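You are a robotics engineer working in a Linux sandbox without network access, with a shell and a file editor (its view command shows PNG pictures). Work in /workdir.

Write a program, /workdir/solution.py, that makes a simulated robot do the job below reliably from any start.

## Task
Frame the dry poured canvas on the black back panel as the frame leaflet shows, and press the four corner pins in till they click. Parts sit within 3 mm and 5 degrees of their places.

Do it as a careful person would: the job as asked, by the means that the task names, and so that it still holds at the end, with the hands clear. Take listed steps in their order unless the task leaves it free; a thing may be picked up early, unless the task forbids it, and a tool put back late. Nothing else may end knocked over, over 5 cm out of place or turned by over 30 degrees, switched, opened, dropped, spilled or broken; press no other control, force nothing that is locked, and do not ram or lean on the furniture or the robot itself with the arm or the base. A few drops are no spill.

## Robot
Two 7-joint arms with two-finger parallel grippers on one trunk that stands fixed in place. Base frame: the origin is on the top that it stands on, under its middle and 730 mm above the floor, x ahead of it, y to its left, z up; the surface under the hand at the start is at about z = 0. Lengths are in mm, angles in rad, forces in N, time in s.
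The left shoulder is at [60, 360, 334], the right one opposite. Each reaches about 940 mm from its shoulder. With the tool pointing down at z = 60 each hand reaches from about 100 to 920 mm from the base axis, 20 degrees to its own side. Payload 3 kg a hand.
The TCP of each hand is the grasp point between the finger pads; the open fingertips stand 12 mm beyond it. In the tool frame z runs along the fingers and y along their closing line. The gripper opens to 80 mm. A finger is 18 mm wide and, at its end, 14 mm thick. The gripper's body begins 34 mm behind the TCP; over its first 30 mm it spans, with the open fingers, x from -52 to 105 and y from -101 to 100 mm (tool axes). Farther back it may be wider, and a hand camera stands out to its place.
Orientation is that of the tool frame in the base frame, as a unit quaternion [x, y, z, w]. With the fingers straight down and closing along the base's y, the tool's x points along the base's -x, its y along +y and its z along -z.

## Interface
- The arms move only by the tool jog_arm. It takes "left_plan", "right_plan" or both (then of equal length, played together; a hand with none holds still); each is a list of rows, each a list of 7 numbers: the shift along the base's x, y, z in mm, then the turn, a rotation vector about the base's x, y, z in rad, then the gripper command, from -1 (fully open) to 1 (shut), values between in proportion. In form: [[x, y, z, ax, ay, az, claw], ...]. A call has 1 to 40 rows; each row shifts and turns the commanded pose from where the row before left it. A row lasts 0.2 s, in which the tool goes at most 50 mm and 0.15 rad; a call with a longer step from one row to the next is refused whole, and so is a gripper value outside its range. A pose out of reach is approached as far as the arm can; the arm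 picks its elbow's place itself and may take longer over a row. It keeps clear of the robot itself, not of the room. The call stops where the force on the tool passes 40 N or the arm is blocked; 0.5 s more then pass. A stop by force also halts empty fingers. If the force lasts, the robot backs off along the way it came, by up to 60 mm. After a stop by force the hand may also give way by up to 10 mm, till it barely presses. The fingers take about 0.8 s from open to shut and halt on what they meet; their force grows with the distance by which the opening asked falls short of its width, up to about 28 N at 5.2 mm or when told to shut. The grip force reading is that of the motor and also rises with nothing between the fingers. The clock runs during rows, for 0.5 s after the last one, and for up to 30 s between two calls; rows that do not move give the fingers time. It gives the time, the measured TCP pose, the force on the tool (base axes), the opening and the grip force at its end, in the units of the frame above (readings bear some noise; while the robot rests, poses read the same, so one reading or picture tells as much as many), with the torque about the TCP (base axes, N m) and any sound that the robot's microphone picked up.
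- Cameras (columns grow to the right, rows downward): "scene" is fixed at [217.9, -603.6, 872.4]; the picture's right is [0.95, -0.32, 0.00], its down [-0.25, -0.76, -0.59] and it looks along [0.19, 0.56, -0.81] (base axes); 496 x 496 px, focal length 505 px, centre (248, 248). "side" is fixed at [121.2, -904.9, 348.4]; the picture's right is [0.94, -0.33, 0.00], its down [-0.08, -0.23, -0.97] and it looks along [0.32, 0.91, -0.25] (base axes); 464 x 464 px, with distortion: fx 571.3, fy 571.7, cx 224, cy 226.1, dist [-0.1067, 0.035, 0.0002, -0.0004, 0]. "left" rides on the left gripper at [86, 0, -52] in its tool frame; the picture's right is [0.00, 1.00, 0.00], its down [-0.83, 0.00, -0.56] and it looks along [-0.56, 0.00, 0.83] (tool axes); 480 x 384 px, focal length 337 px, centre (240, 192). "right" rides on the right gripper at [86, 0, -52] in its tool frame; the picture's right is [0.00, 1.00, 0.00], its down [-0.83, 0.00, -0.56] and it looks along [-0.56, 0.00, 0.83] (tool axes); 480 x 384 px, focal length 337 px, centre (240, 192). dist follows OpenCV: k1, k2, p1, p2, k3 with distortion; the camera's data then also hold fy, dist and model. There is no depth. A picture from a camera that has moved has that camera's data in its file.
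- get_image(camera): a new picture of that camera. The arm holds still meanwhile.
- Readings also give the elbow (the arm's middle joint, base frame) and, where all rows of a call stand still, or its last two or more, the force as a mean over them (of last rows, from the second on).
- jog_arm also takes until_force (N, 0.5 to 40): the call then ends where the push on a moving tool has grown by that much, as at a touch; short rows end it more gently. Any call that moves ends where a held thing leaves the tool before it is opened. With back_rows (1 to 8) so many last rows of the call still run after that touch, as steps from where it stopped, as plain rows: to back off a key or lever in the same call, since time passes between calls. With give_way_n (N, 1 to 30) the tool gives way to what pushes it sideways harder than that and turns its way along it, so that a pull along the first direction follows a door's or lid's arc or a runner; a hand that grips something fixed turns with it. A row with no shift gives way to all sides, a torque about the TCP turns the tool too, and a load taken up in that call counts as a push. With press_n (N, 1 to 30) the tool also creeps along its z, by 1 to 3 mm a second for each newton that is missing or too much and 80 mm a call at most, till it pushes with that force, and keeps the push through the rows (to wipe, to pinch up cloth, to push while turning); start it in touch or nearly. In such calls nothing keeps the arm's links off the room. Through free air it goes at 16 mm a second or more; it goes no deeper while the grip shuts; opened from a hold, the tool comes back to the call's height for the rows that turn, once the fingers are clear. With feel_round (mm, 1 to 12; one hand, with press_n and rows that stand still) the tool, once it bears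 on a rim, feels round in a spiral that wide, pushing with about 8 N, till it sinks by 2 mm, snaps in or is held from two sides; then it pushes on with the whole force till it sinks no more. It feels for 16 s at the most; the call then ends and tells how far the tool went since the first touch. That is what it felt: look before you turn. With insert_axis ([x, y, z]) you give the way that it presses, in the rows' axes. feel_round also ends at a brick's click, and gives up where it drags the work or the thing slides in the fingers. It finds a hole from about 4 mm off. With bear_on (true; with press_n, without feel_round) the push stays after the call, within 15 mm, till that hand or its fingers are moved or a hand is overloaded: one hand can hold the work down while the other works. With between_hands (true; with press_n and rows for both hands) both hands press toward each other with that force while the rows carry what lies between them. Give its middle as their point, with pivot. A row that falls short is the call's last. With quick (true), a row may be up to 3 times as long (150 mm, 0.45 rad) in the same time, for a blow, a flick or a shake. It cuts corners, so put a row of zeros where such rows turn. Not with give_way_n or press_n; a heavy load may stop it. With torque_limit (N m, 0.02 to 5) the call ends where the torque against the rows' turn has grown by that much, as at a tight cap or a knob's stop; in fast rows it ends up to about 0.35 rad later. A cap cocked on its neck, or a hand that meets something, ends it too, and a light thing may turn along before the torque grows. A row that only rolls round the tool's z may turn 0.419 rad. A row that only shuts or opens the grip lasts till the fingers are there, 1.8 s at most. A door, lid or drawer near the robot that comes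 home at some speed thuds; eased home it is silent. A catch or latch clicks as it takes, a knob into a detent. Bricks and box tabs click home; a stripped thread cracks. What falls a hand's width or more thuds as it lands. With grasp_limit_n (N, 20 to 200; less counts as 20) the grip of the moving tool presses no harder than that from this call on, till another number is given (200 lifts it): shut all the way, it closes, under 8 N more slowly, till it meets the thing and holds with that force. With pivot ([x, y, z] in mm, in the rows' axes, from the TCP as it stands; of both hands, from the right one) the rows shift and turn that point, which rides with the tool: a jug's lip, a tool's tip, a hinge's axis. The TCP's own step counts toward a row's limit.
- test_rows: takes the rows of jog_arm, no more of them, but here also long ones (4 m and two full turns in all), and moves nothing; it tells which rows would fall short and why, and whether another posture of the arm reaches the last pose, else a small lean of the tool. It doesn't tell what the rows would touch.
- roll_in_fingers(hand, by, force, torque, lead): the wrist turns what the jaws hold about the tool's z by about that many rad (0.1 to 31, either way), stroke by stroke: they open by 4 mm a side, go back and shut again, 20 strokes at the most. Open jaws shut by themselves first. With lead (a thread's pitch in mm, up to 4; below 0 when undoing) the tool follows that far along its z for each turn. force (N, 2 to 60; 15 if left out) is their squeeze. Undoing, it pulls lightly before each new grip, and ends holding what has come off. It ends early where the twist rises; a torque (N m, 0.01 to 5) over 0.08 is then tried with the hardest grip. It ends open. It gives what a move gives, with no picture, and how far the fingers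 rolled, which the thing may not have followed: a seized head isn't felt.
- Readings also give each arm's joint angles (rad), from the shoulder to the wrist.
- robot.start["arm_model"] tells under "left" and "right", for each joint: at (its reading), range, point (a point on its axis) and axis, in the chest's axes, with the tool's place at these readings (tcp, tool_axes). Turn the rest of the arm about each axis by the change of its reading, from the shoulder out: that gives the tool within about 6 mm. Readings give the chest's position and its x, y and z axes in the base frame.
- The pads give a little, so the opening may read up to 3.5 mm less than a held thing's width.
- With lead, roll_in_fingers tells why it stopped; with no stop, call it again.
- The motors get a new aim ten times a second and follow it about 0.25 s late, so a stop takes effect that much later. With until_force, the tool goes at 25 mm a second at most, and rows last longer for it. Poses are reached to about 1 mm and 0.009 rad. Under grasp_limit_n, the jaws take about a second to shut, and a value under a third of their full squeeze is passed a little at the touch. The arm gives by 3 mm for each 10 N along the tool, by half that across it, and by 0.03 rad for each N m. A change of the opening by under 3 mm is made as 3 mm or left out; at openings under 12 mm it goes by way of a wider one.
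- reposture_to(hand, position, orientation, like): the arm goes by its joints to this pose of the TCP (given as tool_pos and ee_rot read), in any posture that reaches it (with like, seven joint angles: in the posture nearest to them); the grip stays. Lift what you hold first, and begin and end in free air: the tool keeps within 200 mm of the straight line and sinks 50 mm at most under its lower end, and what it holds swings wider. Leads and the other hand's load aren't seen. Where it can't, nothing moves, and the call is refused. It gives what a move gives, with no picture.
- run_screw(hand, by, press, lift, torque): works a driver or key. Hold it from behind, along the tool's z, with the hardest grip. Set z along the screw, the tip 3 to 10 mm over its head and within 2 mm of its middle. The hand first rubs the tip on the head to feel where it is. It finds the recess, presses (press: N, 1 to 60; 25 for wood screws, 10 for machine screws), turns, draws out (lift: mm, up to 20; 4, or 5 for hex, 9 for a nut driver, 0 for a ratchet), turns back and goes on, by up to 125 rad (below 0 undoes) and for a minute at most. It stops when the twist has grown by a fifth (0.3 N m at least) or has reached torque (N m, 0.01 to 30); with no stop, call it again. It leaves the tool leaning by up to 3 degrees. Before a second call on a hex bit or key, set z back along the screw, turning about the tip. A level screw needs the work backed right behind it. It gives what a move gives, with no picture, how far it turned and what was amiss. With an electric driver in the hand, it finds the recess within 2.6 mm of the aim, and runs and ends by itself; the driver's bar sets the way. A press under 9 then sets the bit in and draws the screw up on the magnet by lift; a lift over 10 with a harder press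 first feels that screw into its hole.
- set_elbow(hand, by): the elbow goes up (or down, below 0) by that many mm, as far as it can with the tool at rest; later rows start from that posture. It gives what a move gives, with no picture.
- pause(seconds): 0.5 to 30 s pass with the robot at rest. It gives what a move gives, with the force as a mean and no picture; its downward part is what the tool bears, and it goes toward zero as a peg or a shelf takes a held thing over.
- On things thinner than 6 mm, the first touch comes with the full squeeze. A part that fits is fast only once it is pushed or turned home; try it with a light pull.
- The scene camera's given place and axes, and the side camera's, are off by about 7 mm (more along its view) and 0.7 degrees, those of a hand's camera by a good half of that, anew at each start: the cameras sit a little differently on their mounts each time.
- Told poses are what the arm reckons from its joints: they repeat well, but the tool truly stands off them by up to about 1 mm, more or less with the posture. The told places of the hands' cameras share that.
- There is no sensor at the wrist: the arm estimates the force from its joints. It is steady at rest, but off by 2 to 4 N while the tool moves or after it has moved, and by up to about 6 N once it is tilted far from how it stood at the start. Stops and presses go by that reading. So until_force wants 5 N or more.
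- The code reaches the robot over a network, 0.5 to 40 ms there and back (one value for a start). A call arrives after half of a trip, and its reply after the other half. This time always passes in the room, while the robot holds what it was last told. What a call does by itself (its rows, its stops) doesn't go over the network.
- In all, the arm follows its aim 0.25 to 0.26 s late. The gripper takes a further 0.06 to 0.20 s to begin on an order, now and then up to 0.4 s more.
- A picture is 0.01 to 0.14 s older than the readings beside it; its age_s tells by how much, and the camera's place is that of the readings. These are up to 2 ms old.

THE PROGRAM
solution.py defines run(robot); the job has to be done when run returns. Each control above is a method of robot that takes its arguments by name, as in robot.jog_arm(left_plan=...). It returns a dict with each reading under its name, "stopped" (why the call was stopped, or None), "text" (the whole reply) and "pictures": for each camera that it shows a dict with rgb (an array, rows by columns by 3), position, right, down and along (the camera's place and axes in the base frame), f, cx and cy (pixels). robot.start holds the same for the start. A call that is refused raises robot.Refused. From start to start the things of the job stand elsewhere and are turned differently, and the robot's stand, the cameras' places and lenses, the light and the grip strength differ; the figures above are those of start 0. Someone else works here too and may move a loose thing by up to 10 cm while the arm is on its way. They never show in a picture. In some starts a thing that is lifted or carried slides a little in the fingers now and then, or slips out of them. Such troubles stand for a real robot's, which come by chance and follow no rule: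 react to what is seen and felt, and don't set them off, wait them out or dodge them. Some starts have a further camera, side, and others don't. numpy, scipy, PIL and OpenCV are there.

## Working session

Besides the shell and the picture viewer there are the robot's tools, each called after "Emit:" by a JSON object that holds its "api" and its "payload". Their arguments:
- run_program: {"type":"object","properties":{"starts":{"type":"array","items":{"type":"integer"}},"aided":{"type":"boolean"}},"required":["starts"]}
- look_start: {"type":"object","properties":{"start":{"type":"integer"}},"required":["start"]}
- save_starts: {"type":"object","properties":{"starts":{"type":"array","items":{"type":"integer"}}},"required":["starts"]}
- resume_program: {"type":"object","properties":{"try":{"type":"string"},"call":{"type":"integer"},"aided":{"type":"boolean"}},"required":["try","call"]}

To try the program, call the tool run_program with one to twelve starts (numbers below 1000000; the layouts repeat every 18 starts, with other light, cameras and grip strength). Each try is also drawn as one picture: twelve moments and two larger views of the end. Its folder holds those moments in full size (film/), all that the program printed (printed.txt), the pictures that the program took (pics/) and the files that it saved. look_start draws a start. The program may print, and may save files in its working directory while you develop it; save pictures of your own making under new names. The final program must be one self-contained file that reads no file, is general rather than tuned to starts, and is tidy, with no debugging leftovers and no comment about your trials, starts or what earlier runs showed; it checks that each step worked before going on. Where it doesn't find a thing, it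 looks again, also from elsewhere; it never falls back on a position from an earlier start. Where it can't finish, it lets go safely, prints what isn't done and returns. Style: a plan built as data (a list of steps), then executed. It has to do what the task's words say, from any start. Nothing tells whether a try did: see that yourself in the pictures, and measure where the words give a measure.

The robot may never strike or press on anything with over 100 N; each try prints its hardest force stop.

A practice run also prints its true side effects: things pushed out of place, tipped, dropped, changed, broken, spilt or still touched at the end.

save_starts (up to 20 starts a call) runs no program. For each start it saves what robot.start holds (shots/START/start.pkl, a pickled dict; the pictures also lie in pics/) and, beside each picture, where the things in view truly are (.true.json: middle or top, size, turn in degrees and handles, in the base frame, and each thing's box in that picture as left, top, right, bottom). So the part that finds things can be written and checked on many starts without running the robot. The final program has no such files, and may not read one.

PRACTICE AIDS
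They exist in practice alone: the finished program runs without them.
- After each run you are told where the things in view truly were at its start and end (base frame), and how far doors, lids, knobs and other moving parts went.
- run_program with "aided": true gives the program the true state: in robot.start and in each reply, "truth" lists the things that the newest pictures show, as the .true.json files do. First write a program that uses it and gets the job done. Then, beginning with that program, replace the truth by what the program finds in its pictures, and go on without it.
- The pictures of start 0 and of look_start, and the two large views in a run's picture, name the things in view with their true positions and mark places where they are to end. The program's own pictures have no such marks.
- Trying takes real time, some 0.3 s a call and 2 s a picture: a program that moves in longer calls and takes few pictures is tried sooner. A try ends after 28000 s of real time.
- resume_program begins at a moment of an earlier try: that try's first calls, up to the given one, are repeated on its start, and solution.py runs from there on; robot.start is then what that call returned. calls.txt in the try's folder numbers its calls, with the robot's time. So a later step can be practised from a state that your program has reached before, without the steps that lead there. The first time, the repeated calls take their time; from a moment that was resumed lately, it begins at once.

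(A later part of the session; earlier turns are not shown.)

```bash
cd /workdir && cat src/f_room.py src/g_shop.py src/h_grips.py
```

```text
# ---------------------------------------------------------------------------------------------
# Keeping clear of things.
# ---------------------------------------------------------------------------------------------

class Relief:
    """The height of whatever stands on the table, on a grid of 1 mm."""

    CORNER, CELLS = np.array([-100, -750]), np.array([850, 1550])

    def __init__(self, boxes, under=None):
        self.heights = under.heights.copy() if under else np.zeros(self.CELLS, np.float32)
        self.wider = {0: self.heights}
        for B, half in boxes:
            reach = abs(B[:2, :3]) @ half
            (x0, y0), (x1, y1) = self.cells(B[:2, 3] - reach), self.cells(B[:2, 3] + reach) + 1
            x, y = np.ogrid[x0:x1, y0:y1]
            x, y = x + (self.CORNER[0] - B[0, 3]), y + (self.CORNER[1] - B[1, 3])
            top, bottom = np.inf, -np.inf
            for (a, b, c), h in zip(B[:3, :3].T, half):
                c = math.copysign(max(abs(c), 1e-6), c)
                middle = -(a * x + b * y) / c
                top, bottom = np.minimum(top, middle + h / abs(c)), np.maximum(bottom, middle - h / abs(c))
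            window = self.heights[x0:x1, y0:y1]
            window[:] = np.maximum(window, np.where(top >= bottom, top + B[2, 3], 0))

    def cells(self, points):
        return np.clip(np.rint(points[..., :2] - self.CORNER), 0, self.CELLS - 1).astype(np.intp)

    def widened(self, margin):
        """The heights with everything made wider by the margin (below 0: narrower)."""
        if margin not in self.wider:
            step = min(margin, 4)
            disc = np.hypot(*np.ogrid[-abs(step):abs(step) + 1, -abs(step):abs(step) + 1]) <= abs(step) + 0.3
            spread = cv2.dilate if margin > 0 else cv2.erode
            self.wider[margin] = spread(self.widened(margin - step), disc.astype(np.uint8))
        return self.wider[margin]

    def under(self, points, margin=0):
        return self.widened(margin)[tuple(np.moveaxis(self.cells(points), -1, 0))]

    def headroom(self, clouds, *margins):
        """How far each cloud of points stays above everything, widened by each of the margins."""
        cells = self.cells(clouds)
        cells = cells[..., 0] * self.CELLS[1] + cells[..., 1]
        return [(clouds[..., 2] - self.widened(margin).ravel()[cells]).min(-1) for margin in margins]


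def clouds_at(poses, points):
    return points @ poses[:, :3, :3].transpose(0, 2, 1) + poses[:, None, :3, 3]


HAND_SKIN = skin(HAND_BOXES, 14)
OPEN_HAND_SKIN = np.concatenate([HAND_SKIN, skin(finger_boxes(0, FULL_OPENING), 12)])
UNDERSIDE = np.concatenate([[-UP], circle(8)[0], unit(circle(8)[0] - UP)])


def link_clouds(chain, angles):
    """Points under the wrist and the forearm in many postures."""
    _, points, axes = chain.forward(angles)
    wrist, forearm, across = points[:, 4], points[:, 3] - points[:, 4], axes[:, 5]
    centres = [wrist + 60 * s * across for s in (-1, 0, 1)] + [wrist + k * forearm for k in (0.5, 0.8, 1)]
    centres += [wrist + 0.25 * forearm + 45 * s * across for s in BOTH]
    return (np.stack(centres, 1)[:, :, None] + 58 * UNDERSIDE).reshape(len(angles), -1, 3)


def tightness(relief, clouds, least, comfortable):
    """What it costs to be so near to things, given two (sideways, downward) margins in mm."""
    near, far = relief.headroom(clouds, least[0], comfortable[0])
    return np.where(near < least[1], np.inf, ramp(near, comfortable[1], least[1]) + ramp(far, least[1], -2))


def off_column(clouds, column):
    """How far clouds of points stay out of the room that the robot keeps free round a column."""
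    return (np.linalg.norm(clouds[..., :2] - column, axis=2) - np.where(clouds[..., 2] < 165, 97, 75)).min(1)


def reach_cost(arm, poses, relief):
    """What it costs the arm to hold these poses; infinite where it cannot, or its links touch."""
    angles, reached = arm.chain.solve(poses)
    slack = np.minimum(angles - arm.chain.low, arm.chain.high - angles)[:, [3, 5, 6]].min(1)
    links, hand = link_clouds(arm.chain, angles), clouds_at(poses, HAND_SKIN[::3])
    own, other = arm.chain.shoulder[:2], arm.chain.shoulder[:2] * (1, -1)
    off_columns = np.min([off_column(hand, own), off_column(hand, other), off_column(links, other)], 0)
    cost = ramp(slack, 0.15, 0) + 1.5 * ramp(off_columns, 28, 0) + tightness(relief, links, (4, 4), (20, 20))
    cost += 2 * ramp(angles[:, 3], 1.2, 0.5) + ramp(-arm.side * poses[:, 1, 3], 0, 500)
    cost += ramp(abs(angles[:, 5]), 0.3, 0.05)
    for T in arm.shunned:
        cost += 1.2 * (abs(poses - T)[:, :3, :3].max((1, 2)) < 0.3) * (abs(poses - T)[:, :2, 3].max(1) < 30)
    return np.where(reached & (off_columns > 0), cost, np.inf)


LIFTS = np.array([(0, 0), (25, 0), (50, 0), (80, 0), (80, 40), (120, 0), (120, 60), (170, 0), (170, 70),
                  (230, 0), (230, 80), (300, 0), (300, 100)])


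def lifted(arm, T):
    """A pose raised by each of the lifts, and moved out from the shoulder by some of them."""
    outward = unit((T[:3, 3] - arm.chain.shoulder) * (1, 1, 0))
    return np.array([shift(*up * UP + out * outward) @ T for up, out in LIFTS])


def route(arm, goal, relief):
    """The way to a goal: the pose to rise to, and the swings from there to above the goal, each as
    the poses that it passes and the posture that it ends in."""
    points = OPEN_HAND_SKIN
    if arm.load:
        points = np.concatenate([points, apply(arm.hold, arm.load.shape.skin)])
    starts, ends = lifted(arm, arm.aim), lifted(arm, goal)
    firsts, can_start = arm.chain.solve(starts, arm.reading("joint angles"))
    lasts, can_end = arm.chain.solve(ends)
    firsts[0], can_start[0] = arm.reading("joint angles"), True
    for poses, possible in ((starts, can_start), (ends, can_end)):
        room = np.minimum(*relief.headroom(clouds_at(poses, points), 1, 12))
        possible &= room >= min(20, room[possible].max(initial=-np.inf))
    options = []
    for i, k in sorted(itertools.product(np.flatnonzero(can_start), np.flatnonzero(can_end)), key=lambda pair: LIFTS[list(pair)].sum()):
        postures = np.linspace(firsts[i], lasts[k], 4 + int(abs(lasts[k] - firsts[i]).max() / 0.08))
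        tools = arm.chain.forward(postures)[0]
        room = min(relief.headroom(cloud, 12)[0].min() for cloud in (clouds_at(tools, points), link_clouds(arm.chain, postures)))
        options.append((room, starts[i], ends[k], postures, tools))
        if room >= 18:
            break
    if not options or max(option[0] for option in options) < 0:
        raise Trouble(f"the {arm.name} arm has no clear way")
    _, start, end, postures, tools = max(options, key=lambda option: option[0])
    stops = np.linspace(0, len(postures) - 1, 2 + int(abs(postures[-1] - postures[0])[:6].max() / 0.9)).astype(int)
    tools[-1] = end
    return start, [(tools[i + 1:k + 1], postures[k]) for i, k in zip(stops, stops[1:])]


# ---------------------------------------------------------------------------------------------
# The workshop: the arms, what is known of the bench, and looking about.
# ---------------------------------------------------------------------------------------------

class Shop:
    def __init__(self, robot):
        self.robot, self.readings = robot, dict(robot.start)
        self.arms = [Arm(robot, self.readings, name, side) for name, side in (("right", -1), ("left", 1))]
        self.right, self.left = self.arms
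        self.bench, self.scenery, self.parts, self.lost = None, [], [], []
        self.ground = Relief([box((0, 750), (-750, 800), (0, 120)), box((480, 750), (-750, 800), (0, 270))])

    def furnish(self, leaflet_boxes):
        """Builds the relief of all that stays where it is."""
        columns = [b for arm in self.arms for b in placed(shift(*arm.chain.shoulder[:2]), COLUMN)]
        self.scenery = placed(self.bench, FIXTURES + PEG_BOXES) + leaflet_boxes + columns + MAST
        self.ground = Relief(self.scenery + placed(self.bench, LAUNDRY + WALLS))

    def boxes(self, *but):
        """The boxes of the parts that no hand holds, but for some."""
        skipped = [*but, *(arm.load for arm in self.arms)]
        return [b for part in self.parts if part not in skipped for b in part.boxes]

    def relief(self, *but):
        return Relief(self.boxes(*but), self.ground)

    def other(self, arm):
        return self.left if arm is self.right else self.right

    def room_for(self, arm):
        """The relief that an arm has to keep clear of, with the other one if that is at work."""
        return Relief([] if self.other(arm).parked else self.other(arm).boxes, self.relief())

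    def go(self, arm, goal):
        self.make_way(arm)
        self.travel(arm, goal)

    def make_way(self, arm):
        if not self.other(arm).load:
            self.park(self.other(arm))

    def travel(self, arm, goal):
        arm.goal, speed = goal, 15 if arm.load else 35
        start, swings = route(arm, goal, self.room_for(arm))
        arm.move(start, speed=speed)
        for poses, angles in swings:
            arm.swing(poses, angles)
        arm.move(goal, speed=speed)

    def within_reach(self, arm, goal):
        """Whether a hand can be taken to a pose, the other one being out of the way."""
        self.make_way(arm)
        return arm.reaches(goal)

    def park(self, arm):
        if not arm.parked:
            self.travel(arm, arm.rest)

    def look(self, arm, T):
        self.go(arm, T)
        return arm.look()

    def nearer_arm(self, place):
        return min(self.arms, key=lambda arm: np.linalg.norm(place - arm.chain.shoulder))

    def arm_at_work(self):
        return max(self.arms, key=lambda arm: math.dist(arm.aim[:3, 3], arm.rest[:3, 3]))

    def forget(self, part):
        self.parts.remove(part)
        self.lost.append(part)

    def free_seats(self, shape):
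        taken = [part.place for part in self.parts if part.shape is shape and part.seated]
        return [S for S in self.bench @ np.array(SEATS[shape]) if all(math.dist(S[:3, 3], p) > 20 for p in taken)]

    def frame_before(self, shape):
        """The boxes that the parts will fill which go in before this shape."""
        earlier = itertools.takewhile(lambda other: other is not shape, SEATS)
        return [b for other in earlier for S in SEATS[other] for b in placed(self.bench @ S, other.boxes)]

    def missing(self, shapes):
        return sum(len(SEATS[shape]) for shape in shapes) - sum(part.shape in shapes for part in self.parts)

    def sight_parts(self, views, levels=(0,)):
        """Adds whatever the views show of the parts that are missing."""
        for lookalikes, level in itertools.product(LOOKALIKES, levels):
            shapes = [shape for shape in lookalikes if self.missing([shape])]
            if shapes:
                boxes = self.scenery + placed(self.bench, LAUNDRY) + self.boxes()
                found = sighted(shapes, self.missing(shapes), views, self.bench, boxes, self.relief(), self.parts, level)
                for score, part in found:
                    if score > SURE and self.missing([part.shape]):
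                        self.parts.append(part)


SURE = 0.55
LOOKALIKES = [[CANVAS], RAILS, [SPACER], [PIN]]
OVERVIEWS = [(330, 20), (330, -160), (330, 180), (440, 0)]
PANEL_VIEWS = [(50, 20), (0, -5), (0, 34), (-100, 10)]


def survey(shop):
    """Finds the panel, the leaflet and the loose parts, and how the hands' cameras are mounted."""
    for x, y in OVERVIEWS:
        overview = shop.look(shop.right, looking_at((x, y, 0), 440, 0, CAMERA_LEAN))
        shop.bench = find_panel(overview)
        if shop.bench is not None:
            break
    else:
        raise Trouble("the back panel is not in sight")
    shop.furnish(placed(shop.bench, BEYOND_BOARD))
    of_panel, of_leaflet, of_board = [], [], [overview]
    for arm in shop.arms:
        middle = apply(shop.bench, (0, 0, PANEL_TOP))
        of_panel += [shop.look(arm, looking_at(middle, 240, yaw * arm.side, pitch)) for yaw, pitch in PANEL_VIEWS]
        of_leaflet.append(shop.look(arm, tool_pose(apply(shop.bench, (40, 70 * arm.side, 320)))))
        of_board += [shop.look(arm, looking_at(apply(shop.bench, (0, y * arm.side, 0)), 345, -90 * arm.side, 34))
                     for y in (100, 230, 355)]
    bench, agreement = calibrate(of_panel, shop.bench)
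    if agreement < 0.4:
        raise Trouble("the pictures of the back panel do not agree")
    shop.bench = fit(BOARD, bench, of_board, (0, 0, 0, 0, 0, 1), placed(bench, PANEL.boxes))[1]
    leaflet = find_leaflet(of_leaflet, shop.bench)
    shop.furnish(placed(shop.bench, BEYOND_BOARD) if leaflet is None else placed(leaflet, LEAFLET.boxes))
    shop.sight_parts(of_board + of_leaflet)


# ---------------------------------------------------------------------------------------------
# Choosing how to take a part and how to set it down. Costs are about 1 for each thing that is
# awkward, and infinite for what cannot be done.
# ---------------------------------------------------------------------------------------------

DIRECT, BY_THE_TABLE, BY_THE_OTHER_HAND = 0.0, 4.0, 8.0
LEAST_GAP, RELEASE_GAP = 2.5, 3.5
BATCH = 400


class Grips:
    """Ways to take a shape, as tool poses in its frame. Each row is a pose, the point that it
    grips, a cost, the detour that the part then makes to its seat, and by how many degrees the
    fingers may come askew."""

    def __init__(self, shape, rows):
        rows = [row for row in rows if not inside(apply(inverse(row[0]), shape.skin), HAND_BOXES, 3).any()]
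        self.square, self.detours = np.array([row[0] for row in rows]), np.array([row[3] for row in rows])
        ways = [(shift(*point) @ turn("x", skew) @ shift(*-point) @ G, k, cost + abs(skew) / 12, abs(skew) > 10)
                for k, (G, point, cost, _, most) in enumerate(rows) for skew in range(-most, most + 1, 10)]
        self.poses, self.rows, self.costs, self.crooked = map(np.array, zip(*ways))
        self.widths = widths_across(shape, self.poses)


def widths_across(shape, grips):
    """How far the fingers must be open to come to these poses on a shape."""
    x, y, z = np.moveaxis(clouds_at(np.linalg.inv(grips), shape.skin), -1, 0)
    return 2 * (abs(y) * ((abs(x) < 11) & (z < FINGERTIP))).max(1)


def tips_at(frame, lean, depth):
    """The tool pose that leans in a frame with z up, with the fingers' lowest corner so deep."""
    corner = np.array([-9 * np.sign(lean), 0, FINGERTIP])
    return frame @ shift(z=-depth) @ turn("y", lean) @ DOWN @ shift(*-corner)


def in_own_view(points):
    """Which points of the tool's frame the hand's camera sees."""
    x, _, z = apply(turn("y", CAMERA_LEAN), points - CAMERA_PLACE).T
    return abs(x) < 0.53 * z


def bar_grips(shape, offsets, depths):
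    """Across a bar, from above or from a side."""
    rows, length = [], shape.size[0]
    for roll, offset in itertools.product((0, 90, -90), sorted({s * x for x in offsets for s in BOTH})):
        points = apply(turn("x", -roll), shape.skin)
        section = points[abs(points[:, 0] - offset) < 9]
        low, high = section.min(0), section.max(0)
        top = turn("x", roll) @ shift(offset, (low[1] + high[1]) / 2, high[2])
        for depth, flip, lean in itertools.product(depths, (0, 180), (-25, -18, -10, 0, 15, 30, 40)):
            G = tips_at(top @ turn("z", flip) @ shift(5 * np.sign(lean)), lean, depth)
            ends = apply(inverse(G), [(s * length / 2, 0, 0) for s in BOTH])
            cost = (lean / 35) ** 2 + (2.5 * offset / length) ** 2 + 0.25 * (not in_own_view(ends).any())
            detour = DIRECT
            if roll:
                leaves_room = offset * G[0, 0] > 0.22 * length and lean <= 0
                detour = BY_THE_OTHER_HAND + BY_THE_TABLE * (not leaves_room)
            rows.append((G, apply(top, (0, 0, -depth / 2)), cost + 0.5 * (depth < 12) + (depth < 6), detour, 40))
    return Grips(shape, rows)


LYING = turn("y", 83)


def pin_grips():
    """Round the head, round the shaft, or across the head's faces with the fingertips just short
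    of the shaft. At a lean of 0 the fingers come from the pin's side, at 90 from beyond its head."""
    rows, head = [], 20 * UP
    for lean, flip in itertools.product((-55, -45, -35, -20, 0, 12, 24, 32, 39, 45, 52, 60, 70, 80, 90), (0, 180)):
        frame = shift(*head) @ turn("y", 90 + lean) @ turn("z", flip)
        for x, z in ((0, 6.5), (0, 9), (0, 10.5), (-3.7, 7.9), (3.7, 7.9), (-5, 9), (5, 9)):
            cost = 0.1 * abs(x) + 0.15 * (z - 6.5)
            rows.append((frame @ shift(-x, 0, -z), head, cost, DIRECT if lean > 20 and not flip else BY_THE_TABLE, 20))
    for lean, flip, along in itertools.product((-25, -15, 0, 15, 30, 40), (0, 180), (5, -3, -10, -16)):
        G = tips_at(shift(z=along) @ inverse(LYING) @ turn("z", flip), lean, 3.2 + along / 8)
        rows.append((G, along * UP, 1 + (min(along, 0) / 11) ** 2, BY_THE_TABLE, 50))
    for lean, flip, aside in itertools.product(range(-48, 49, 12), (90, -90), (-5, 0, 5)):
        frame = shift(*head) @ turn("z", lean) @ turn("y", 90) @ turn("z", flip)
        rows.append((frame @ shift(aside, 0, -FINGERTIP - 3.6), head, 1.2 + abs(aside) / 8 + abs(lean) / 48, BY_THE_TABLE, 10))
    return Grips(PIN, rows)


GRIPS = {SPACER: bar_grips(SPACER, (0, 20, 37, 62, 69), (13, 8)), PIN: pin_grips(),
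         LOWER_RAIL: bar_grips(LOWER_RAIL, (0, 24, 42, 60), (5, 7, 14)),
         UPPER_RAIL: bar_grips(UPPER_RAIL, (0, 24, 42, 60), (5, 7, 14))}

# How far above its seat a part first meets something, and from how far above it may be let go.
FIRST_MEETS = {SPACER: 9.0, LOWER_RAIL: 9.0, UPPER_RAIL: 19.0, PIN: 40.0}
MOST_DROP = {SPACER: 3.0, LOWER_RAIL: 6.5, UPPER_RAIL: 6.5, PIN: 26.0}


def alike(shape, poses):
    """The poses, and all others in which a shape fills the same room."""
    spins = np.array([turn("z", a) for a in range(0, 360, 15 if shape is PIN else 90 if shape is CANVAS else 180)])
    return (np.array(poses)[:, None] @ spins).reshape(-1, 4, 4)


def ways_in(shape, seats):
    """The poses in which a part may be brought to the seats. A rail leans outwards about its
    underside, so that it is on its pegs before the inner finger comes down to the canvas."""
    if shape in RAILS:
        seats = [S @ shift(0, 0.4, -17) @ turn("x", lean) @ shift(z=17) for S in seats for lean in (3.5, 7, 11)]
    return alike(shape, seats)


def finger_clouds(poses, widths, gap):
    points = skin(finger_boxes(0, 2 * gap), 5)
    sides = np.repeat(BOTH, len(points) // 2)[:, None] * [0, 0.5, 0]
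    return clouds_at(poses, points + np.reshape(widths, (-1, 1, 1)) * sides)


def summed(costs, *stages):
    """Adds to the costs what each stage gives for the indices of the cases that are still open."""
    costs = np.array(costs, float)
    for stage in stages:
        hopeful = np.flatnonzero(np.isfinite(costs))
        for k in range(0, len(hopeful), BATCH):
            costs[hopeful[k:k + BATCH]] += stage(hopeful[k:k + BATCH])
    return costs


def lean_costs(poses):
    return np.where(poses[:, 2, 2] < -0.25, 0.5 * (1 + poses[:, 2, 2]), np.inf)


def hand_costs(arms, poses, relief, costs=0.0):
    """Adds what it costs each arm to bring its hand to these poses, the fingers aside."""
    costs = summed(costs + lean_costs(poses),
                   lambda k: tightness(relief, clouds_at(poses[k], HAND_SKIN), (2, 1.5), (10, 10)))
    return np.array([summed(costs, lambda k: reach_cost(arm, poses[k], relief)) for arm in arms])


def pick_costs(arms, poses, widths, relief):
    """What it costs each arm to put its fingers round a part at these tool poses."""
    def fingers(k):
        near, far = relief.headroom(finger_clouds(poses[k], widths[k], LEAST_GAP), 1, 4)
        return np.where(near < 0.7, np.inf, 0.7 * ramp(near, 2, 0.7) + ramp(far, 0.7, -2))

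    return hand_costs(arms, poses, relief, summed(lean_costs(poses), fingers))


def landings(arms, shape, grips, targets, relief, most_drop):
    """For each arm, grip and target pose of a part, the cost of letting it go there; and for each
    grip and target, how far above the target the hand has to stay."""
    poses = (targets[None] @ grips[:, None]).reshape(-1, 4, 4)
    widths = np.repeat(widths_across(shape, grips), len(targets))

    def needed(k):
        return np.maximum(0.7 - relief.headroom(finger_clouds(poses[k], widths[k], RELEASE_GAP), 1)[0],
                          4 - relief.headroom(clouds_at(poses[k], HAND_SKIN), 3)[0]).clip(0)

    drops = summed(np.where(np.isfinite(lean_costs(poses)), 0, np.inf), needed)
    poses[:, 2, 3] += np.minimum(drops, most_drop)
    costs = hand_costs(arms, poses, relief, np.where(drops > most_drop, np.inf, (drops / most_drop) ** 2))
    return costs.reshape(len(arms), len(grips), -1), drops.reshape(len(grips), -1)


Pick = collections.namedtuple("Pick", "cost part arm grip square width detour")


def picks_for(arms, part, seats, relief, most=np.inf):
    """Yields different ways to take a part that is to go to one of the seats, cheapest first."""
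    grips, spins = GRIPS[part.shape], np.eye(4)[None]
    if part.shape is PIN:
        spins = alike(PIN, spins) if part.T[2, 2] > 0.9 else np.array([turn("z", a) for a in (0, -10, 10)])
    poses = (spins[:, None] @ grips.poses).reshape(-1, 4, 4)
    rows, widths, crooked, own_costs = (np.tile(a, len(spins)) for a in (grips.rows, grips.widths, grips.crooked, grips.costs))
    detours = np.maximum(grips.detours[rows], BY_THE_TABLE * (crooked | (not len(seats))))
    least = own_costs + detours
    order = np.argsort(least)[:(least < most).sum()]
    costs, detours = np.full((len(arms), len(poses)), np.inf), np.tile(detours, (len(arms), 1))
    hands, spent = clouds_at(poses, np.array([(0, 0, -150), (100, 0, -60)])), np.zeros(costs.shape, bool)
    seating = {}
    for first in range(0, len(order), BATCH):
        batch, rest = order[first:first + BATCH], order[first + BATCH:]
        costs[:, batch] = pick_costs(arms, part.T @ poses[batch], widths[batch], relief) + own_costs[batch]
        direct = batch[np.isfinite(costs[:, batch].min(0)) & (detours[0, batch] == DIRECT)]
        new = sorted(set(rows[direct]) - set(seating))
        if new:
            onward, _ = landings(arms, part.shape, grips.square[new], ways_in(part.shape, seats), relief, MOST_DROP[part.shape])
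            seating.update(zip(new, np.minimum(onward.min(2), BY_THE_TABLE).T))
        for k in direct:
            detours[:, k] = seating[rows[k]]
        costs[:, batch] += detours[:, batch]
        costs[spent] = np.inf
        while costs.min() < least[rest].min(initial=most):
            a, k = np.unravel_index(costs.argmin(), costs.shape)
            square = spins[k // len(grips.rows)] @ grips.square[rows[k]]
            yield Pick(costs[a, k], part, arms[a], poses[k], square, widths[k], detours[a, k])
            spent[a] |= abs(hands - hands[k]).max((1, 2)) < 15
            costs[spent] = np.inf


def pick_cost(arms, part, seats, relief, most):
    """The cost of the best way to take a part, or the most that matters."""
    return next((pick.cost for pick in picks_for(arms, part, seats, relief, most)), most)
```

```bash
cd /workdir && cat src/i_skills.py
```

```text
# ---------------------------------------------------------------------------------------------
# Looking closely.
# ---------------------------------------------------------------------------------------------

MOST_LOOKS = 20
LEVELS = (0, 12, 45)


def two_views(shop, arm, points, distance, boxes):
    """Two pictures of these points from different sides, each where the boxes hide few of them."""
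    shop.make_way(arm)
    middle, relief = points.mean(0), shop.room_for(arm)
    poses = np.array([looking_at(middle, distance * k, yaw, pitch)
                      for k in (1, 1.3, 1.8) for yaw in range(0, 360, 20) for pitch in (-15, 5, 20, 34, 55)])
    eyes = clouds_at(poses, CAMERA_PLACE[None])[:, 0]
    sights = eyes - middle
    costs = summed(2 * np.log(np.linalg.norm(sights, axis=1) / distance),
                   lambda k: tightness(relief, clouds_at(poses[k], OPEN_HAND_SKIN), (10, 20), (25, 40)))
    costs = summed(hand_costs([arm], poses, relief, costs)[0],
                   lambda k: [4 * hidden(eye, points, boxes).mean() for eye in eyes[k]])
    arm.gap, views = FULL_OPENING, []
    while len(views) < 2 and np.isfinite(costs.min()):
        turns = [np.linalg.norm(step_between(arm.aim, T)[3:]) for T in poses]
        k = np.argmin(costs + 0.3 * np.array(turns))
        costs[k] = np.inf
        if shop.within_reach(arm, poses[k]):
            views.append(shop.look(arm, poses[k]))
            costs += 5 * ramp(unit(sights) @ unit(sights[k]), 0.8, 0.95)
    return views


def close_views(shop, arm, shape, T, boxes):
    return two_views(shop, arm, apply(T, shape.core[::2]), 150 + 0.45 * max(shape.size), boxes)


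def search(shop, shape):
    """Looks for the missing parts of a shape, each time where one is likeliest to lie unseen."""
    relief, boxes = shop.relief(), shop.scenery + shop.boxes()
    spots = apply(shop.bench, lattice((*np.ptp(SEARCHED, axis=1) / 2, 0), 15)[::1] + (*SEARCHED.mean(1), 0))
    spots[:, 2] = relief.under(spots) + 6
    spots = spots[spots[:, 2] < 80]
    odds = 0.02 + 0.1 * inside(spots, placed(shop.bench, BOARD.boxes), 40)
    for part in [part for part in shop.lost if part.shape is shape][-2:]:
        odds += np.exp(-(np.linalg.norm(spots - part.place, axis=1) / 130) ** 2)
    near = np.linalg.norm(spots[::7, None] - spots, axis=2) < 90
    for _ in range(MOST_LOOKS):
        patch = near[np.argmax(near @ odds)]
        points = spots[patch][np.argsort(-odds[patch])[:60]]
        views = two_views(shop, shop.nearer_arm(points[0]), points, 270, boxes)
        if views:
            shop.sight_parts(views, LEVELS)
        if not shop.missing([shape]):
            return
        odds[patch] *= 0.5
        for view in views:
            odds[view.shows(spots, boxes) & (np.linalg.norm(view.project(spots) - view.centre, axis=1) < 170)] *= 0.35
    raise Stuck(f"a {shape.name} is nowhere to be seen")


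def floor_of(shop, part):
    """The relief of what a loose part may rest on, or None for one that sits on pegs or in a hole."""
    if part.shape is PIN and part.T[2, 2] > 0.9 or misfit(shop, part) < 22:
        return None
    return shop.relief(*(other for other in shop.parts if other.place[2] >= part.place[2]))


def apart(shape, A, B):
    """How far any point of a shape is at pose A from where it is at pose B."""
    points = np.array([TIP, -TIP]) if shape is PIN else shape.skin
    return np.linalg.norm(apply(A, points) - apply(B, points), axis=1).max()


def nearest_seat(shop, part):
    return min(alike(part.shape, shop.bench @ np.array(SEATS[part.shape])), key=lambda S: apart(part.shape, S, part.T))


def misfit(shop, part):
    return apart(part.shape, nearest_seat(shop, part), part.T)


def lose(shop, part, why, views=()):
    shop.forget(part)
    if views:
        shop.sight_parts(views, LEVELS)
    raise Trouble(f"a {part.shape.name} {why}")


def inspect(shop, arm, part):
    """Measures where a part is, from close by."""
    boxes = shop.scenery + shop.boxes(part)
    views = close_views(shop, arm, part.shape, part.T, boxes)
    score, seen = settled([(part.shape, part.T)], views, boxes, floor_of(shop, part))
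    if score < 0.45:
        lose(shop, part, "is not where it was", views)
    part.T = seen.T


def last_look(shop, arm, part):
    """Measures once more, from just above it, where on the level a part is."""
    steep = abs(part.T[2, :3]) > 0.7
    score, T = fit(part.shape, part.T, [arm.look()], np.r_[3 * ~steep, 3 * steep], shop.scenery + shop.boxes(part), (12, 8, 5, 3, 2, 2))
    if score < 0.3 or math.dist(T[:3, 3], part.place) > 4:
        lose(shop, part, "has been moved")
    part.T = T


def look_at_load(shop, arm):
    """Measures how a part sits in the fingers. Gives the picture."""
    view, part = arm.look(), arm.load
    closing = abs(arm.hold[1, :3]) > 0.7
    spread = np.r_[np.where(closing, 0.7, 2), np.where(closing, 4, 1.5)]
    anchors = [TIP, HEAD] if part.shape is PIN else [apply(inverse(arm.hold), 6 * UP)]
    score, T = fit(part.shape, arm.T @ arm.hold, [view], spread, shop.boxes(), (16, 12, 8, 5, 3, 2, 2), anchors=anchors)
    if score > 0.3:
        arm.hold = inverse(arm.T) @ T
    part.T = arm.T @ arm.hold
    return view


# ---------------------------------------------------------------------------------------------
# Taking parts and setting them down.
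# ---------------------------------------------------------------------------------------------

def hover_over(shop, T, height):
    """The tool pose above T whose fingers are that far above all that is near them."""
    (room,) = shop.relief().headroom(finger_clouds(T[None], 0, 20), 2)
    return shift(z=max(height - room[0], height)) @ T


def take(shop, pick):
    arm, part, relief = pick.arm, pick.part, shop.relief(pick.part)
    gaps = [gap for gap in (8, 6, 4.5, 3.5)
            if relief.headroom(finger_clouds((part.T @ pick.grip)[None], pick.width, gap), 3)[0] > 0.7]
    arm.gap = pick.width + 2 * max(gaps, default=LEAST_GAP)
    shop.go(arm, hover_over(shop, part.T @ pick.grip, 20))
    last_look(shop, arm, part)
    goal = part.T @ pick.grip
    arm.move(hover_over(shop, goal, 4), speed=8)
    if arm.touch(goal, 8, 3) and arm.T[2, 3] > goal[2, 3] + 1.2:
        raise Trouble(f"the fingers met something beside a {part.shape.name}")
    miss = apply(inverse(arm.T), goal[:3, 3]) * (1, 0, 1)
    arm.set_gap(0)
    (width,) = widths_across(part.shape, pick.square[None])
    if not width - 4 < arm.opening < pick.width + 2:
        raise Trouble(f"the fingers missed a {part.shape.name}")
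    arm.load, arm.hold = part, shift(*miss) @ inverse(pick.square)
    arm.move(shift(z=12) @ arm.aim, speed=4)
    arm.move(shift(z=25) @ arm.aim, speed=8)
    look_at_load(shop, arm)


def let_go(shop, arm):
    part = arm.load
    part.T = arm.T @ arm.hold
    arm.load = None
    arm.set_gap(arm.opening + 1 + 2 * RELEASE_GAP)
    arm.move(hover_over(shop, arm.aim, 20), speed=8)
    return part


def best_landing(shop, arm, targets, most_drop):
    """The best of the target poses for what a hand holds, and how far above it to let go; or None."""
    part, grip = arm.load, inverse(arm.hold)
    costs, drops = landings([arm], part.shape, grip[None], np.array(targets), shop.relief(), most_drop)
    for k in np.argsort(costs[0, 0])[:8]:
        if np.isfinite(costs[0, 0, k]) and shop.within_reach(arm, shift(z=drops[0, k]) @ targets[k] @ grip):
            return targets[k], drops[0, k]
    return None


def resting_places(shop, arm):
    """Poses on level ground, well clear of the frame, for what a hand holds; the most open first."""
    shape, relief = arm.load.shape, shop.relief()
    stances = alike(PIN, [LYING]) if shape is PIN else np.array([turn("x", roll) for roll in (0, 90, -90)])
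    stance = stances[np.argmin((stances @ inverse(arm.hold))[:, 2, 2])]
    stance = shift(z=-apply(stance, shape.skin)[:, 2].min()) @ stance
    spots = [(x, y) for x in range(-210, 121, 30) for y in range(-350, 351, 25) if max(abs(x), abs(y)) > 170]
    targets = np.array([shop.bench @ shift(x, y) @ turn("z", yaw) @ stance for x, y in spots for yaw in range(0, 360, 45)])
    clouds = clouds_at(targets, shape.skin[::3])
    low, near, far = relief.under(clouds, -6).min(1), relief.under(clouds, 12).max(1), relief.under(clouds, 40).max(1)
    targets[:, 2, 3] += low
    level = (near - low < 1) & (low < BOARD_TOP + 1)
    costs = np.where(level, ramp(far - low, 0, 30) + ramp(abs(targets[:, 1, 3] - shop.bench[1, 3]), 200, 600), np.inf)
    costs = summed(costs, lambda k: landings([arm], shape, inverse(arm.hold)[None], targets[k], relief, 3)[0][0, 0])
    return targets[np.argsort(costs)[:np.isfinite(costs).sum()]]


def lay_down(shop, arm):
    """Lays what a hand holds where it is best to be taken again."""
    shape, options = arm.load.shape, []
    relief = Relief(shop.frame_before(shape), shop.relief())
    for T in resting_places(shop, arm)[:90:3]:
        if shop.within_reach(arm, T @ inverse(arm.hold)):
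            most = min((cost for cost, _ in options), default=BY_THE_OTHER_HAND + BY_THE_TABLE)
            options.append((pick_cost(shop.arms, Part(shape, T), shop.free_seats(shape), relief, most), T))
            if min(options[-1][0], most) < 1.2 + 0.2 * len(options) + 0.8 * (shape is not PIN):
                break
    if not options:
        raise Trouble(f"there is no room to lay down a {shape.name}")
    target = min(options, key=lambda option: option[0])[1]
    shop.go(arm, shift(z=20) @ target @ inverse(arm.hold))
    look_at_load(shop, arm)
    goal = target @ inverse(arm.hold)
    arm.move(shift(z=6) @ goal, speed=6)
    arm.touch(shift(z=-1) @ goal, 6)
    let_go(shop, arm).T = target


def ways_out(shop, part, relief):
    """Shifts, roughly along its length, over which a part can slide; the most helpful first."""
    along = unit(part.T[:3, part.shape.long_axis] * (1, 1, 0))
    points, ways = apply(part.T, part.shape.skin), []
    around = np.concatenate([radius * circle(24)[0] for radius in (25, 50, 90, 130)])
    for angle, length in itertools.product((0, 20, -20, 180, 160, -160), (0, 20, 45, 75)):
        way = length * apply(turn("z", angle), along)
        (room,) = relief.headroom(points + np.linspace(0, 1, 16)[:, None, None] * way, 1)
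        if length and room.min() > min(room[0], 0) - 2:
            moved = Part(part.shape, shift(*way) @ part.T)
            crowding = ramp(relief.under(moved.place + around), BOARD_TOP, 100).mean()
            ways.append((pick_cost(shop.arms, moved, [], relief, 12) + 10 * crowding + length / 100, way))
    return [way for _, way in sorted(ways, key=lambda pair: pair[0])]


def drag(shop, part):
    """Presses shut fingertips on a part that cannot be gripped, and draws it towards the open."""
    shape, relief, own = part.shape, shop.relief(part), Relief(part.boxes)
    spots = part.place + np.outer((-0.42, -0.25, 0, 0.25, 0.42), part.T[:3, shape.long_axis] * max(shape.size))
    spots[:, 2] = own.under(spots, 1)
    frames = [shift(*spot) @ turn("z", yaw) for spot in spots for yaw in range(0, 360, 15)]
    poses = np.array([tips_at(frame, lean, 0) for frame in frames for lean in (-25, -15, 0, 20, 38)])
    on_top = own.headroom(finger_clouds(poses, 0, 0), 0)[0] > -2.5

    def costs_at(poses):
        (room,) = relief.headroom(finger_clouds(poses, 0, 0), 2)
        return hand_costs(shop.arms, poses, relief, np.where(on_top & (room > 2), 3 * (1 + poses[:, 2, 2]), np.inf))

    at_first = costs_at(poses)
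    on_top &= np.isfinite(at_first.min(0))
    for way in ways_out(shop, part, relief):
        costs = at_first + costs_at(shift(*way / 2) @ poses) + costs_at(shift(*way) @ poses)
        for a, k in zip(*np.unravel_index(np.argsort(costs, None)[:6], costs.shape)):
            arm, spot = shop.arms[a], inverse(part.T) @ poses[k]
            if np.isfinite(costs[a, k]) and shop.within_reach(arm, poses[k]) and arm.reaches(shift(*way) @ poses[k]):
                arm.gap = 0
                shop.go(arm, hover_over(shop, poses[k], 20))
                last_look(shop, arm, part)
                arm.move(shift(z=5) @ part.T @ spot, speed=6)
                arm.touch(shift(z=-3) @ part.T @ spot, 6, 1.5)
                arm.move(shift(*way) @ arm.aim, speed=3, press_n=8, insert_axis=[0, 0, -1])
                part.T = shift(*way) @ part.T
                arm.move(hover_over(shop, arm.T, 20), speed=8)
                return
    raise Trouble(f"there is no way to take a {shape.name}")


def hand_over(shop, giver):
    """Passes a bar that is held by its top and bottom to the other hand, which takes its sides.
    Tells whether there was room for that."""
    taker, part, own = shop.other(giver), giver.load, inverse(giver.hold)
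    taken = placed(own, HAND_BOXES + finger_boxes(0, 60))
    hand = np.concatenate([HAND_SKIN, skin(finger_boxes(0, 50), 6)])
    grips = [G for G, detour in zip(GRIPS[part.shape].square, GRIPS[part.shape].detours)
             if detour < BY_THE_OTHER_HAND and not any(inside(apply(G @ shift(z=z), hand), taken, 5).any() for z in (0, -20, -40))]
    ahead = 90 * giver.side * np.sign(own[0, 3])
    places = np.array([shift(x, 0, 300) @ turn("z", ahead + yaw) @ turn("x", math.copysign(roll, -own[1, 2]))
                       for x in (350, 420) for yaw in (-25, 0, 25) for roll in (35, 45, 55)])
    if not grips:
        return False
    costs = hand_costs([taker], (places[:, None] @ grips).reshape(-1, 4, 4), shop.relief()).reshape(len(places), -1)
    costs += hand_costs([giver], places @ own, shop.relief()).T + [abs(G[0, 3]) / 60 + G[2, 3] / 10 for G in grips]
    if not np.isfinite(costs.min()):
        return False
    place, grip = (options[k] for options, k in zip((places, grips), np.unravel_index(costs.argmin(), costs.shape)))
    shop.go(giver, place @ own)
    look_at_load(shop, giver)
    goal, taker.gap = part.T @ grip, 45
    shop.travel(taker, shift(0, 110 * taker.side) @ goal @ shift(z=-40))
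    if not taker.move(goal @ shift(z=-40), goal, speed=5, until_force=10):
        taker.set_gap(0)
    if abs(taker.opening - part.shape.size[1]) < 3:
        taker.load, taker.hold, giver.load = part, inverse(grip), None
    empty = giver if taker.load else taker
    empty.set_gap(55)
    empty.move(empty.aim @ shift(z=-40), shift(0, 110 * empty.side) @ empty.aim @ shift(z=-40), speed=10)
    shop.park(empty)
    if empty is taker:
        raise Trouble(f"a {part.shape.name} did not pass from hand to hand")
    look_at_load(shop, taker)
    return True


# ---------------------------------------------------------------------------------------------
# Putting parts in their seats.
# ---------------------------------------------------------------------------------------------

def watch(shop, arm, ground, blinds=()):
    """Measures, with the other hand's camera, how a part sits in the fingers and where the ground
    is that it goes on. Gives the shift from where the ground was thought to be."""
    shape, held = arm.load.shape, arm.T @ arm.hold
    boxes = [*placed(shop.bench, STOPS + [HOLDER]), *shop.boxes(ground), *arm.boxes]
    views = close_views(shop, shop.other(arm), shape, held, shop.scenery + boxes)
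    if len(views) < 2:
        return np.eye(4)
    pivot = arm.T @ shift(z=6)
    guesses = [(shape, pivot @ turn("y", 350 * k / max(shape.size)) @ inverse(pivot) @ held) for k in range(-3, 4)]
    score, held, _ = best_fit(guesses, views, (4, 4, 0, 6, 6, 0) if shape is PIN else FREE, boxes + ground.boxes)
    boxes += [*placed(held, shape.boxes), *blinds]
    ground_score, seen = fit(ground.shape, ground.T, views, (2, 2, 2, 0.2, 0.2, 0.3), boxes)
    if min(score, ground_score) < 0.3:
        return np.eye(4)
    arm.hold = inverse(arm.T) @ held
    return seen @ inverse(ground.T)


def lower_pin(arm, target, drop):
    """Tells whether the pin went into its hole."""
    goal = target @ inverse(arm.hold)
    if arm.touch(shift(z=FIRST_MEETS[PIN] - 9) @ goal, 6, 1.5):
        return False
    arm.touch(shift(z=drop + 1) @ goal, 14, 2)
    return True


def levelled(T):
    """The pose of a bar that is stood upright on the middle line of its underside."""
    return shift(*apply(T, -17 * UP) + 17 * UP) @ turn("z", heading(T[:3, 0]))


def lower_bar(arm, target, drop):
    """Tells whether the bar went onto its pegs. An upper rail only just fits between the lower
    ones, so its far end goes in first and is pushed against its neighbour."""
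    grip, shape = inverse(arm.hold), arm.load.shape
    if shape is UPPER_RAIL:
        frame = levelled(target) @ turn("z", 180 * (grip[0, 3] > 0))

        def at(x, z, dip):
            return frame @ shift(x + 80, 0, z - 17) @ turn("y", dip) @ shift(-80, 0, 17) @ inverse(frame) @ target @ grip

        if arm.move(at(-3, 22, 4), at(-3, 12, 4), speed=2, until_force=8):
            return False
        arm.move(at(1.9, 12, 4), at(1.9, 12, 0), at(0, 12, 0), speed=1.5)
    arm.touch(shift(z=drop - 2 * (shape is SPACER)) @ target @ grip, 9, 1.5)
    return (arm.T - target @ grip)[2, 3] < drop + 2


NUDGES = [(0, 0), (1.2, 0), (-1.2, 0), (0, 1.2), (0, -1.2)]


def seat(shop, arm, target):
    """Lowers what a hand holds to a target, and lets go once it is felt to have gone in."""
    shape = arm.load.shape
    ground, blinds, hover = Part(PANEL, shop.bench), [], shift(z=FIRST_MEETS[shape] + 6)
    if shape is PIN:
        ground = min((part for part in shop.parts if part.shape is UPPER_RAIL), key=lambda part: math.dist(part.place, target[:3, 3]))
        end = math.copysign(90, apply(inverse(ground.T), target[:3, 3])[0])
        target = pose(target[:3, :3], apply(ground.T, (end, 0, 1.5)))
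        blinds = [box((-100, 100), (-11, 11), (-18, 18), ground.T @ shift(-0.6 * end))]
    inwards = turn("z", heading(shop.bench[:3, 3] - target[:3, 3]))
    shop.go(arm, shift(z=15) @ hover @ target @ inverse(arm.hold))
    look_at_load(shop, arm)
    for nudge in NUDGES:
        arm.move(hover @ target @ inverse(arm.hold), speed=4)
        aim = shift(*apply(inwards, (*nudge, 0))) @ watch(shop, arm, ground, blinds) @ target
        landing = best_landing(shop, arm, [aim], MOST_DROP[shape] + 1)
        if landing is None:
            break
        arm.move(hover @ aim @ inverse(arm.hold), speed=2)
        if (lower_pin if shape is PIN else lower_bar)(arm, *landing):
            if shape in RAILS:
                arm.set_gap(arm.opening + 4.5)
                arm.move(hover_over(shop, levelled(aim) @ inverse(arm.hold), 1), speed=1.5)
            part = let_go(shop, arm)
            part.T = shift(z=9 * (shape is PIN)) @ nearest_seat(shop, part)
            return
        arm.move(shift(z=10) @ arm.aim, speed=3)
    raise Trouble(f"a {shape.name} does not go into its seat")


def press_pin(shop, pin):
    """Presses a pin home with shut fingertips, and feels how high its head then stands."""
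    hole = nearest_seat(shop, pin)
    poses = np.array([tool_pose(apply(hole, FINGERTIP * UP - TIP), yaw) for yaw in range(0, 360, 30)])
    costs = hand_costs(shop.arms, poses, shop.relief(pin)) + [[arm is not shop.arm_at_work()] for arm in shop.arms]
    a, k = np.unravel_index(costs.argmin(), costs.shape)
    arm, home = shop.arms[a], poses[k]
    arm.gap = 0
    shop.go(arm, shift(z=45) @ home)
    shop.readings["heard"] = ""
    for force, speed in ((6, 3), (18, 1.5), (26, 1.5), (34, 1.5)):
        arm.touch(shift(z=-0.4 * force - 4) @ home, force, speed)
        proud = arm.T[2, 3] - home[2, 3]
        if proud < -4 or proud < 1.5 and force > 6 and "snap" in shop.readings["heard"]:
            break
    arm.move(shift(z=45) @ home, speed=10)
    if proud < -4:
        lose(shop, pin, "is not in its hole")
    pin.T, pin.seated = shift(z=max(proud, 0)) @ hole, proud < 1.5


def lay_canvas(shop, canvas):
    """Squeezes the canvas between the open fingers of both hands and carries it onto the spacers."""
    T = shift(*canvas.place) @ turn("z", (heading(canvas.T[:3, 0]) + 45) % 90 - 45)
    sides = {arm: tool_pose((0, 90 * arm.side, 5.5), -90 * arm.side) for arm in shop.arms}
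    for arm in shop.arms:
        arm.gap = FULL_OPENING
    shop.park(shop.right)
    shop.travel(shop.left, shift(z=45) @ T @ sides[shop.left])
    shop.travel(shop.right, shift(z=45) @ T @ sides[shop.right])
    last_look(shop, shop.right, canvas)
    T = shift(*canvas.place) @ turn("z", (heading(canvas.T[:3, 0]) + 45) % 90 - 45)
    if drive({arm: [T @ side] for arm, side in sides.items()}, 5, until_force=8):
        raise Trouble("the fingers met something beside the canvas")
    drive({arm: [arm.aim] * 10 for arm in shop.arms}, 5, between_hands=True, press_n=15)
    for arm in shop.arms:
        arm.aim = arm.T
    span = math.dist(*(arm.T[:3, 3] for arm in shop.arms))
    if not 162 < span < 173:
        raise Trouble("the hands missed the canvas")
    across = T[:3, 1]
    T = shift(*across * (across @ (sum(arm.T[:3, 3] for arm in shop.arms) / 2 - T[:3, 3]))) @ T
    holds = {arm: inverse(T) @ arm.aim for arm in shop.arms}
    (home,) = shop.free_seats(CANVAS)

    def carry(*poses, speed, **options):
        return drive({arm: [P @ hold for P in poses] for arm, hold in holds.items()}, speed, **options)

    lift = 88 - T[2, 3]
    carry(shift(z=10) @ T, speed=3)
    carry(shift(z=lift) @ T, shift(z=88 - home[2, 3]) @ home, shift(z=14) @ home, speed=10)
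    views = [arm.look() for arm in shop.arms]
    score, seen = fit(CANVAS, shift(z=14) @ home, views, (4, 4, 2, 2, 2, 2))
    if score > 0.35:
        holds = {arm: inverse(shift(*seen[:2, 3], home[2, 3] + 14) @ turn("z", heading(seen[:3, 0]))) @ arm.aim for arm in shop.arms}
    carry(shift(z=11) @ home, speed=2)
    carry(shift(z=-3) @ home, speed=1.5, until_force=8)
    drive({arm: [shift(0, 8 * arm.side) @ arm.aim, shift(0, 8 * arm.side, 60) @ arm.aim] for arm in shop.arms}, 8)
    canvas.T = home
    for arm in shop.arms:
        shop.park(arm)
```

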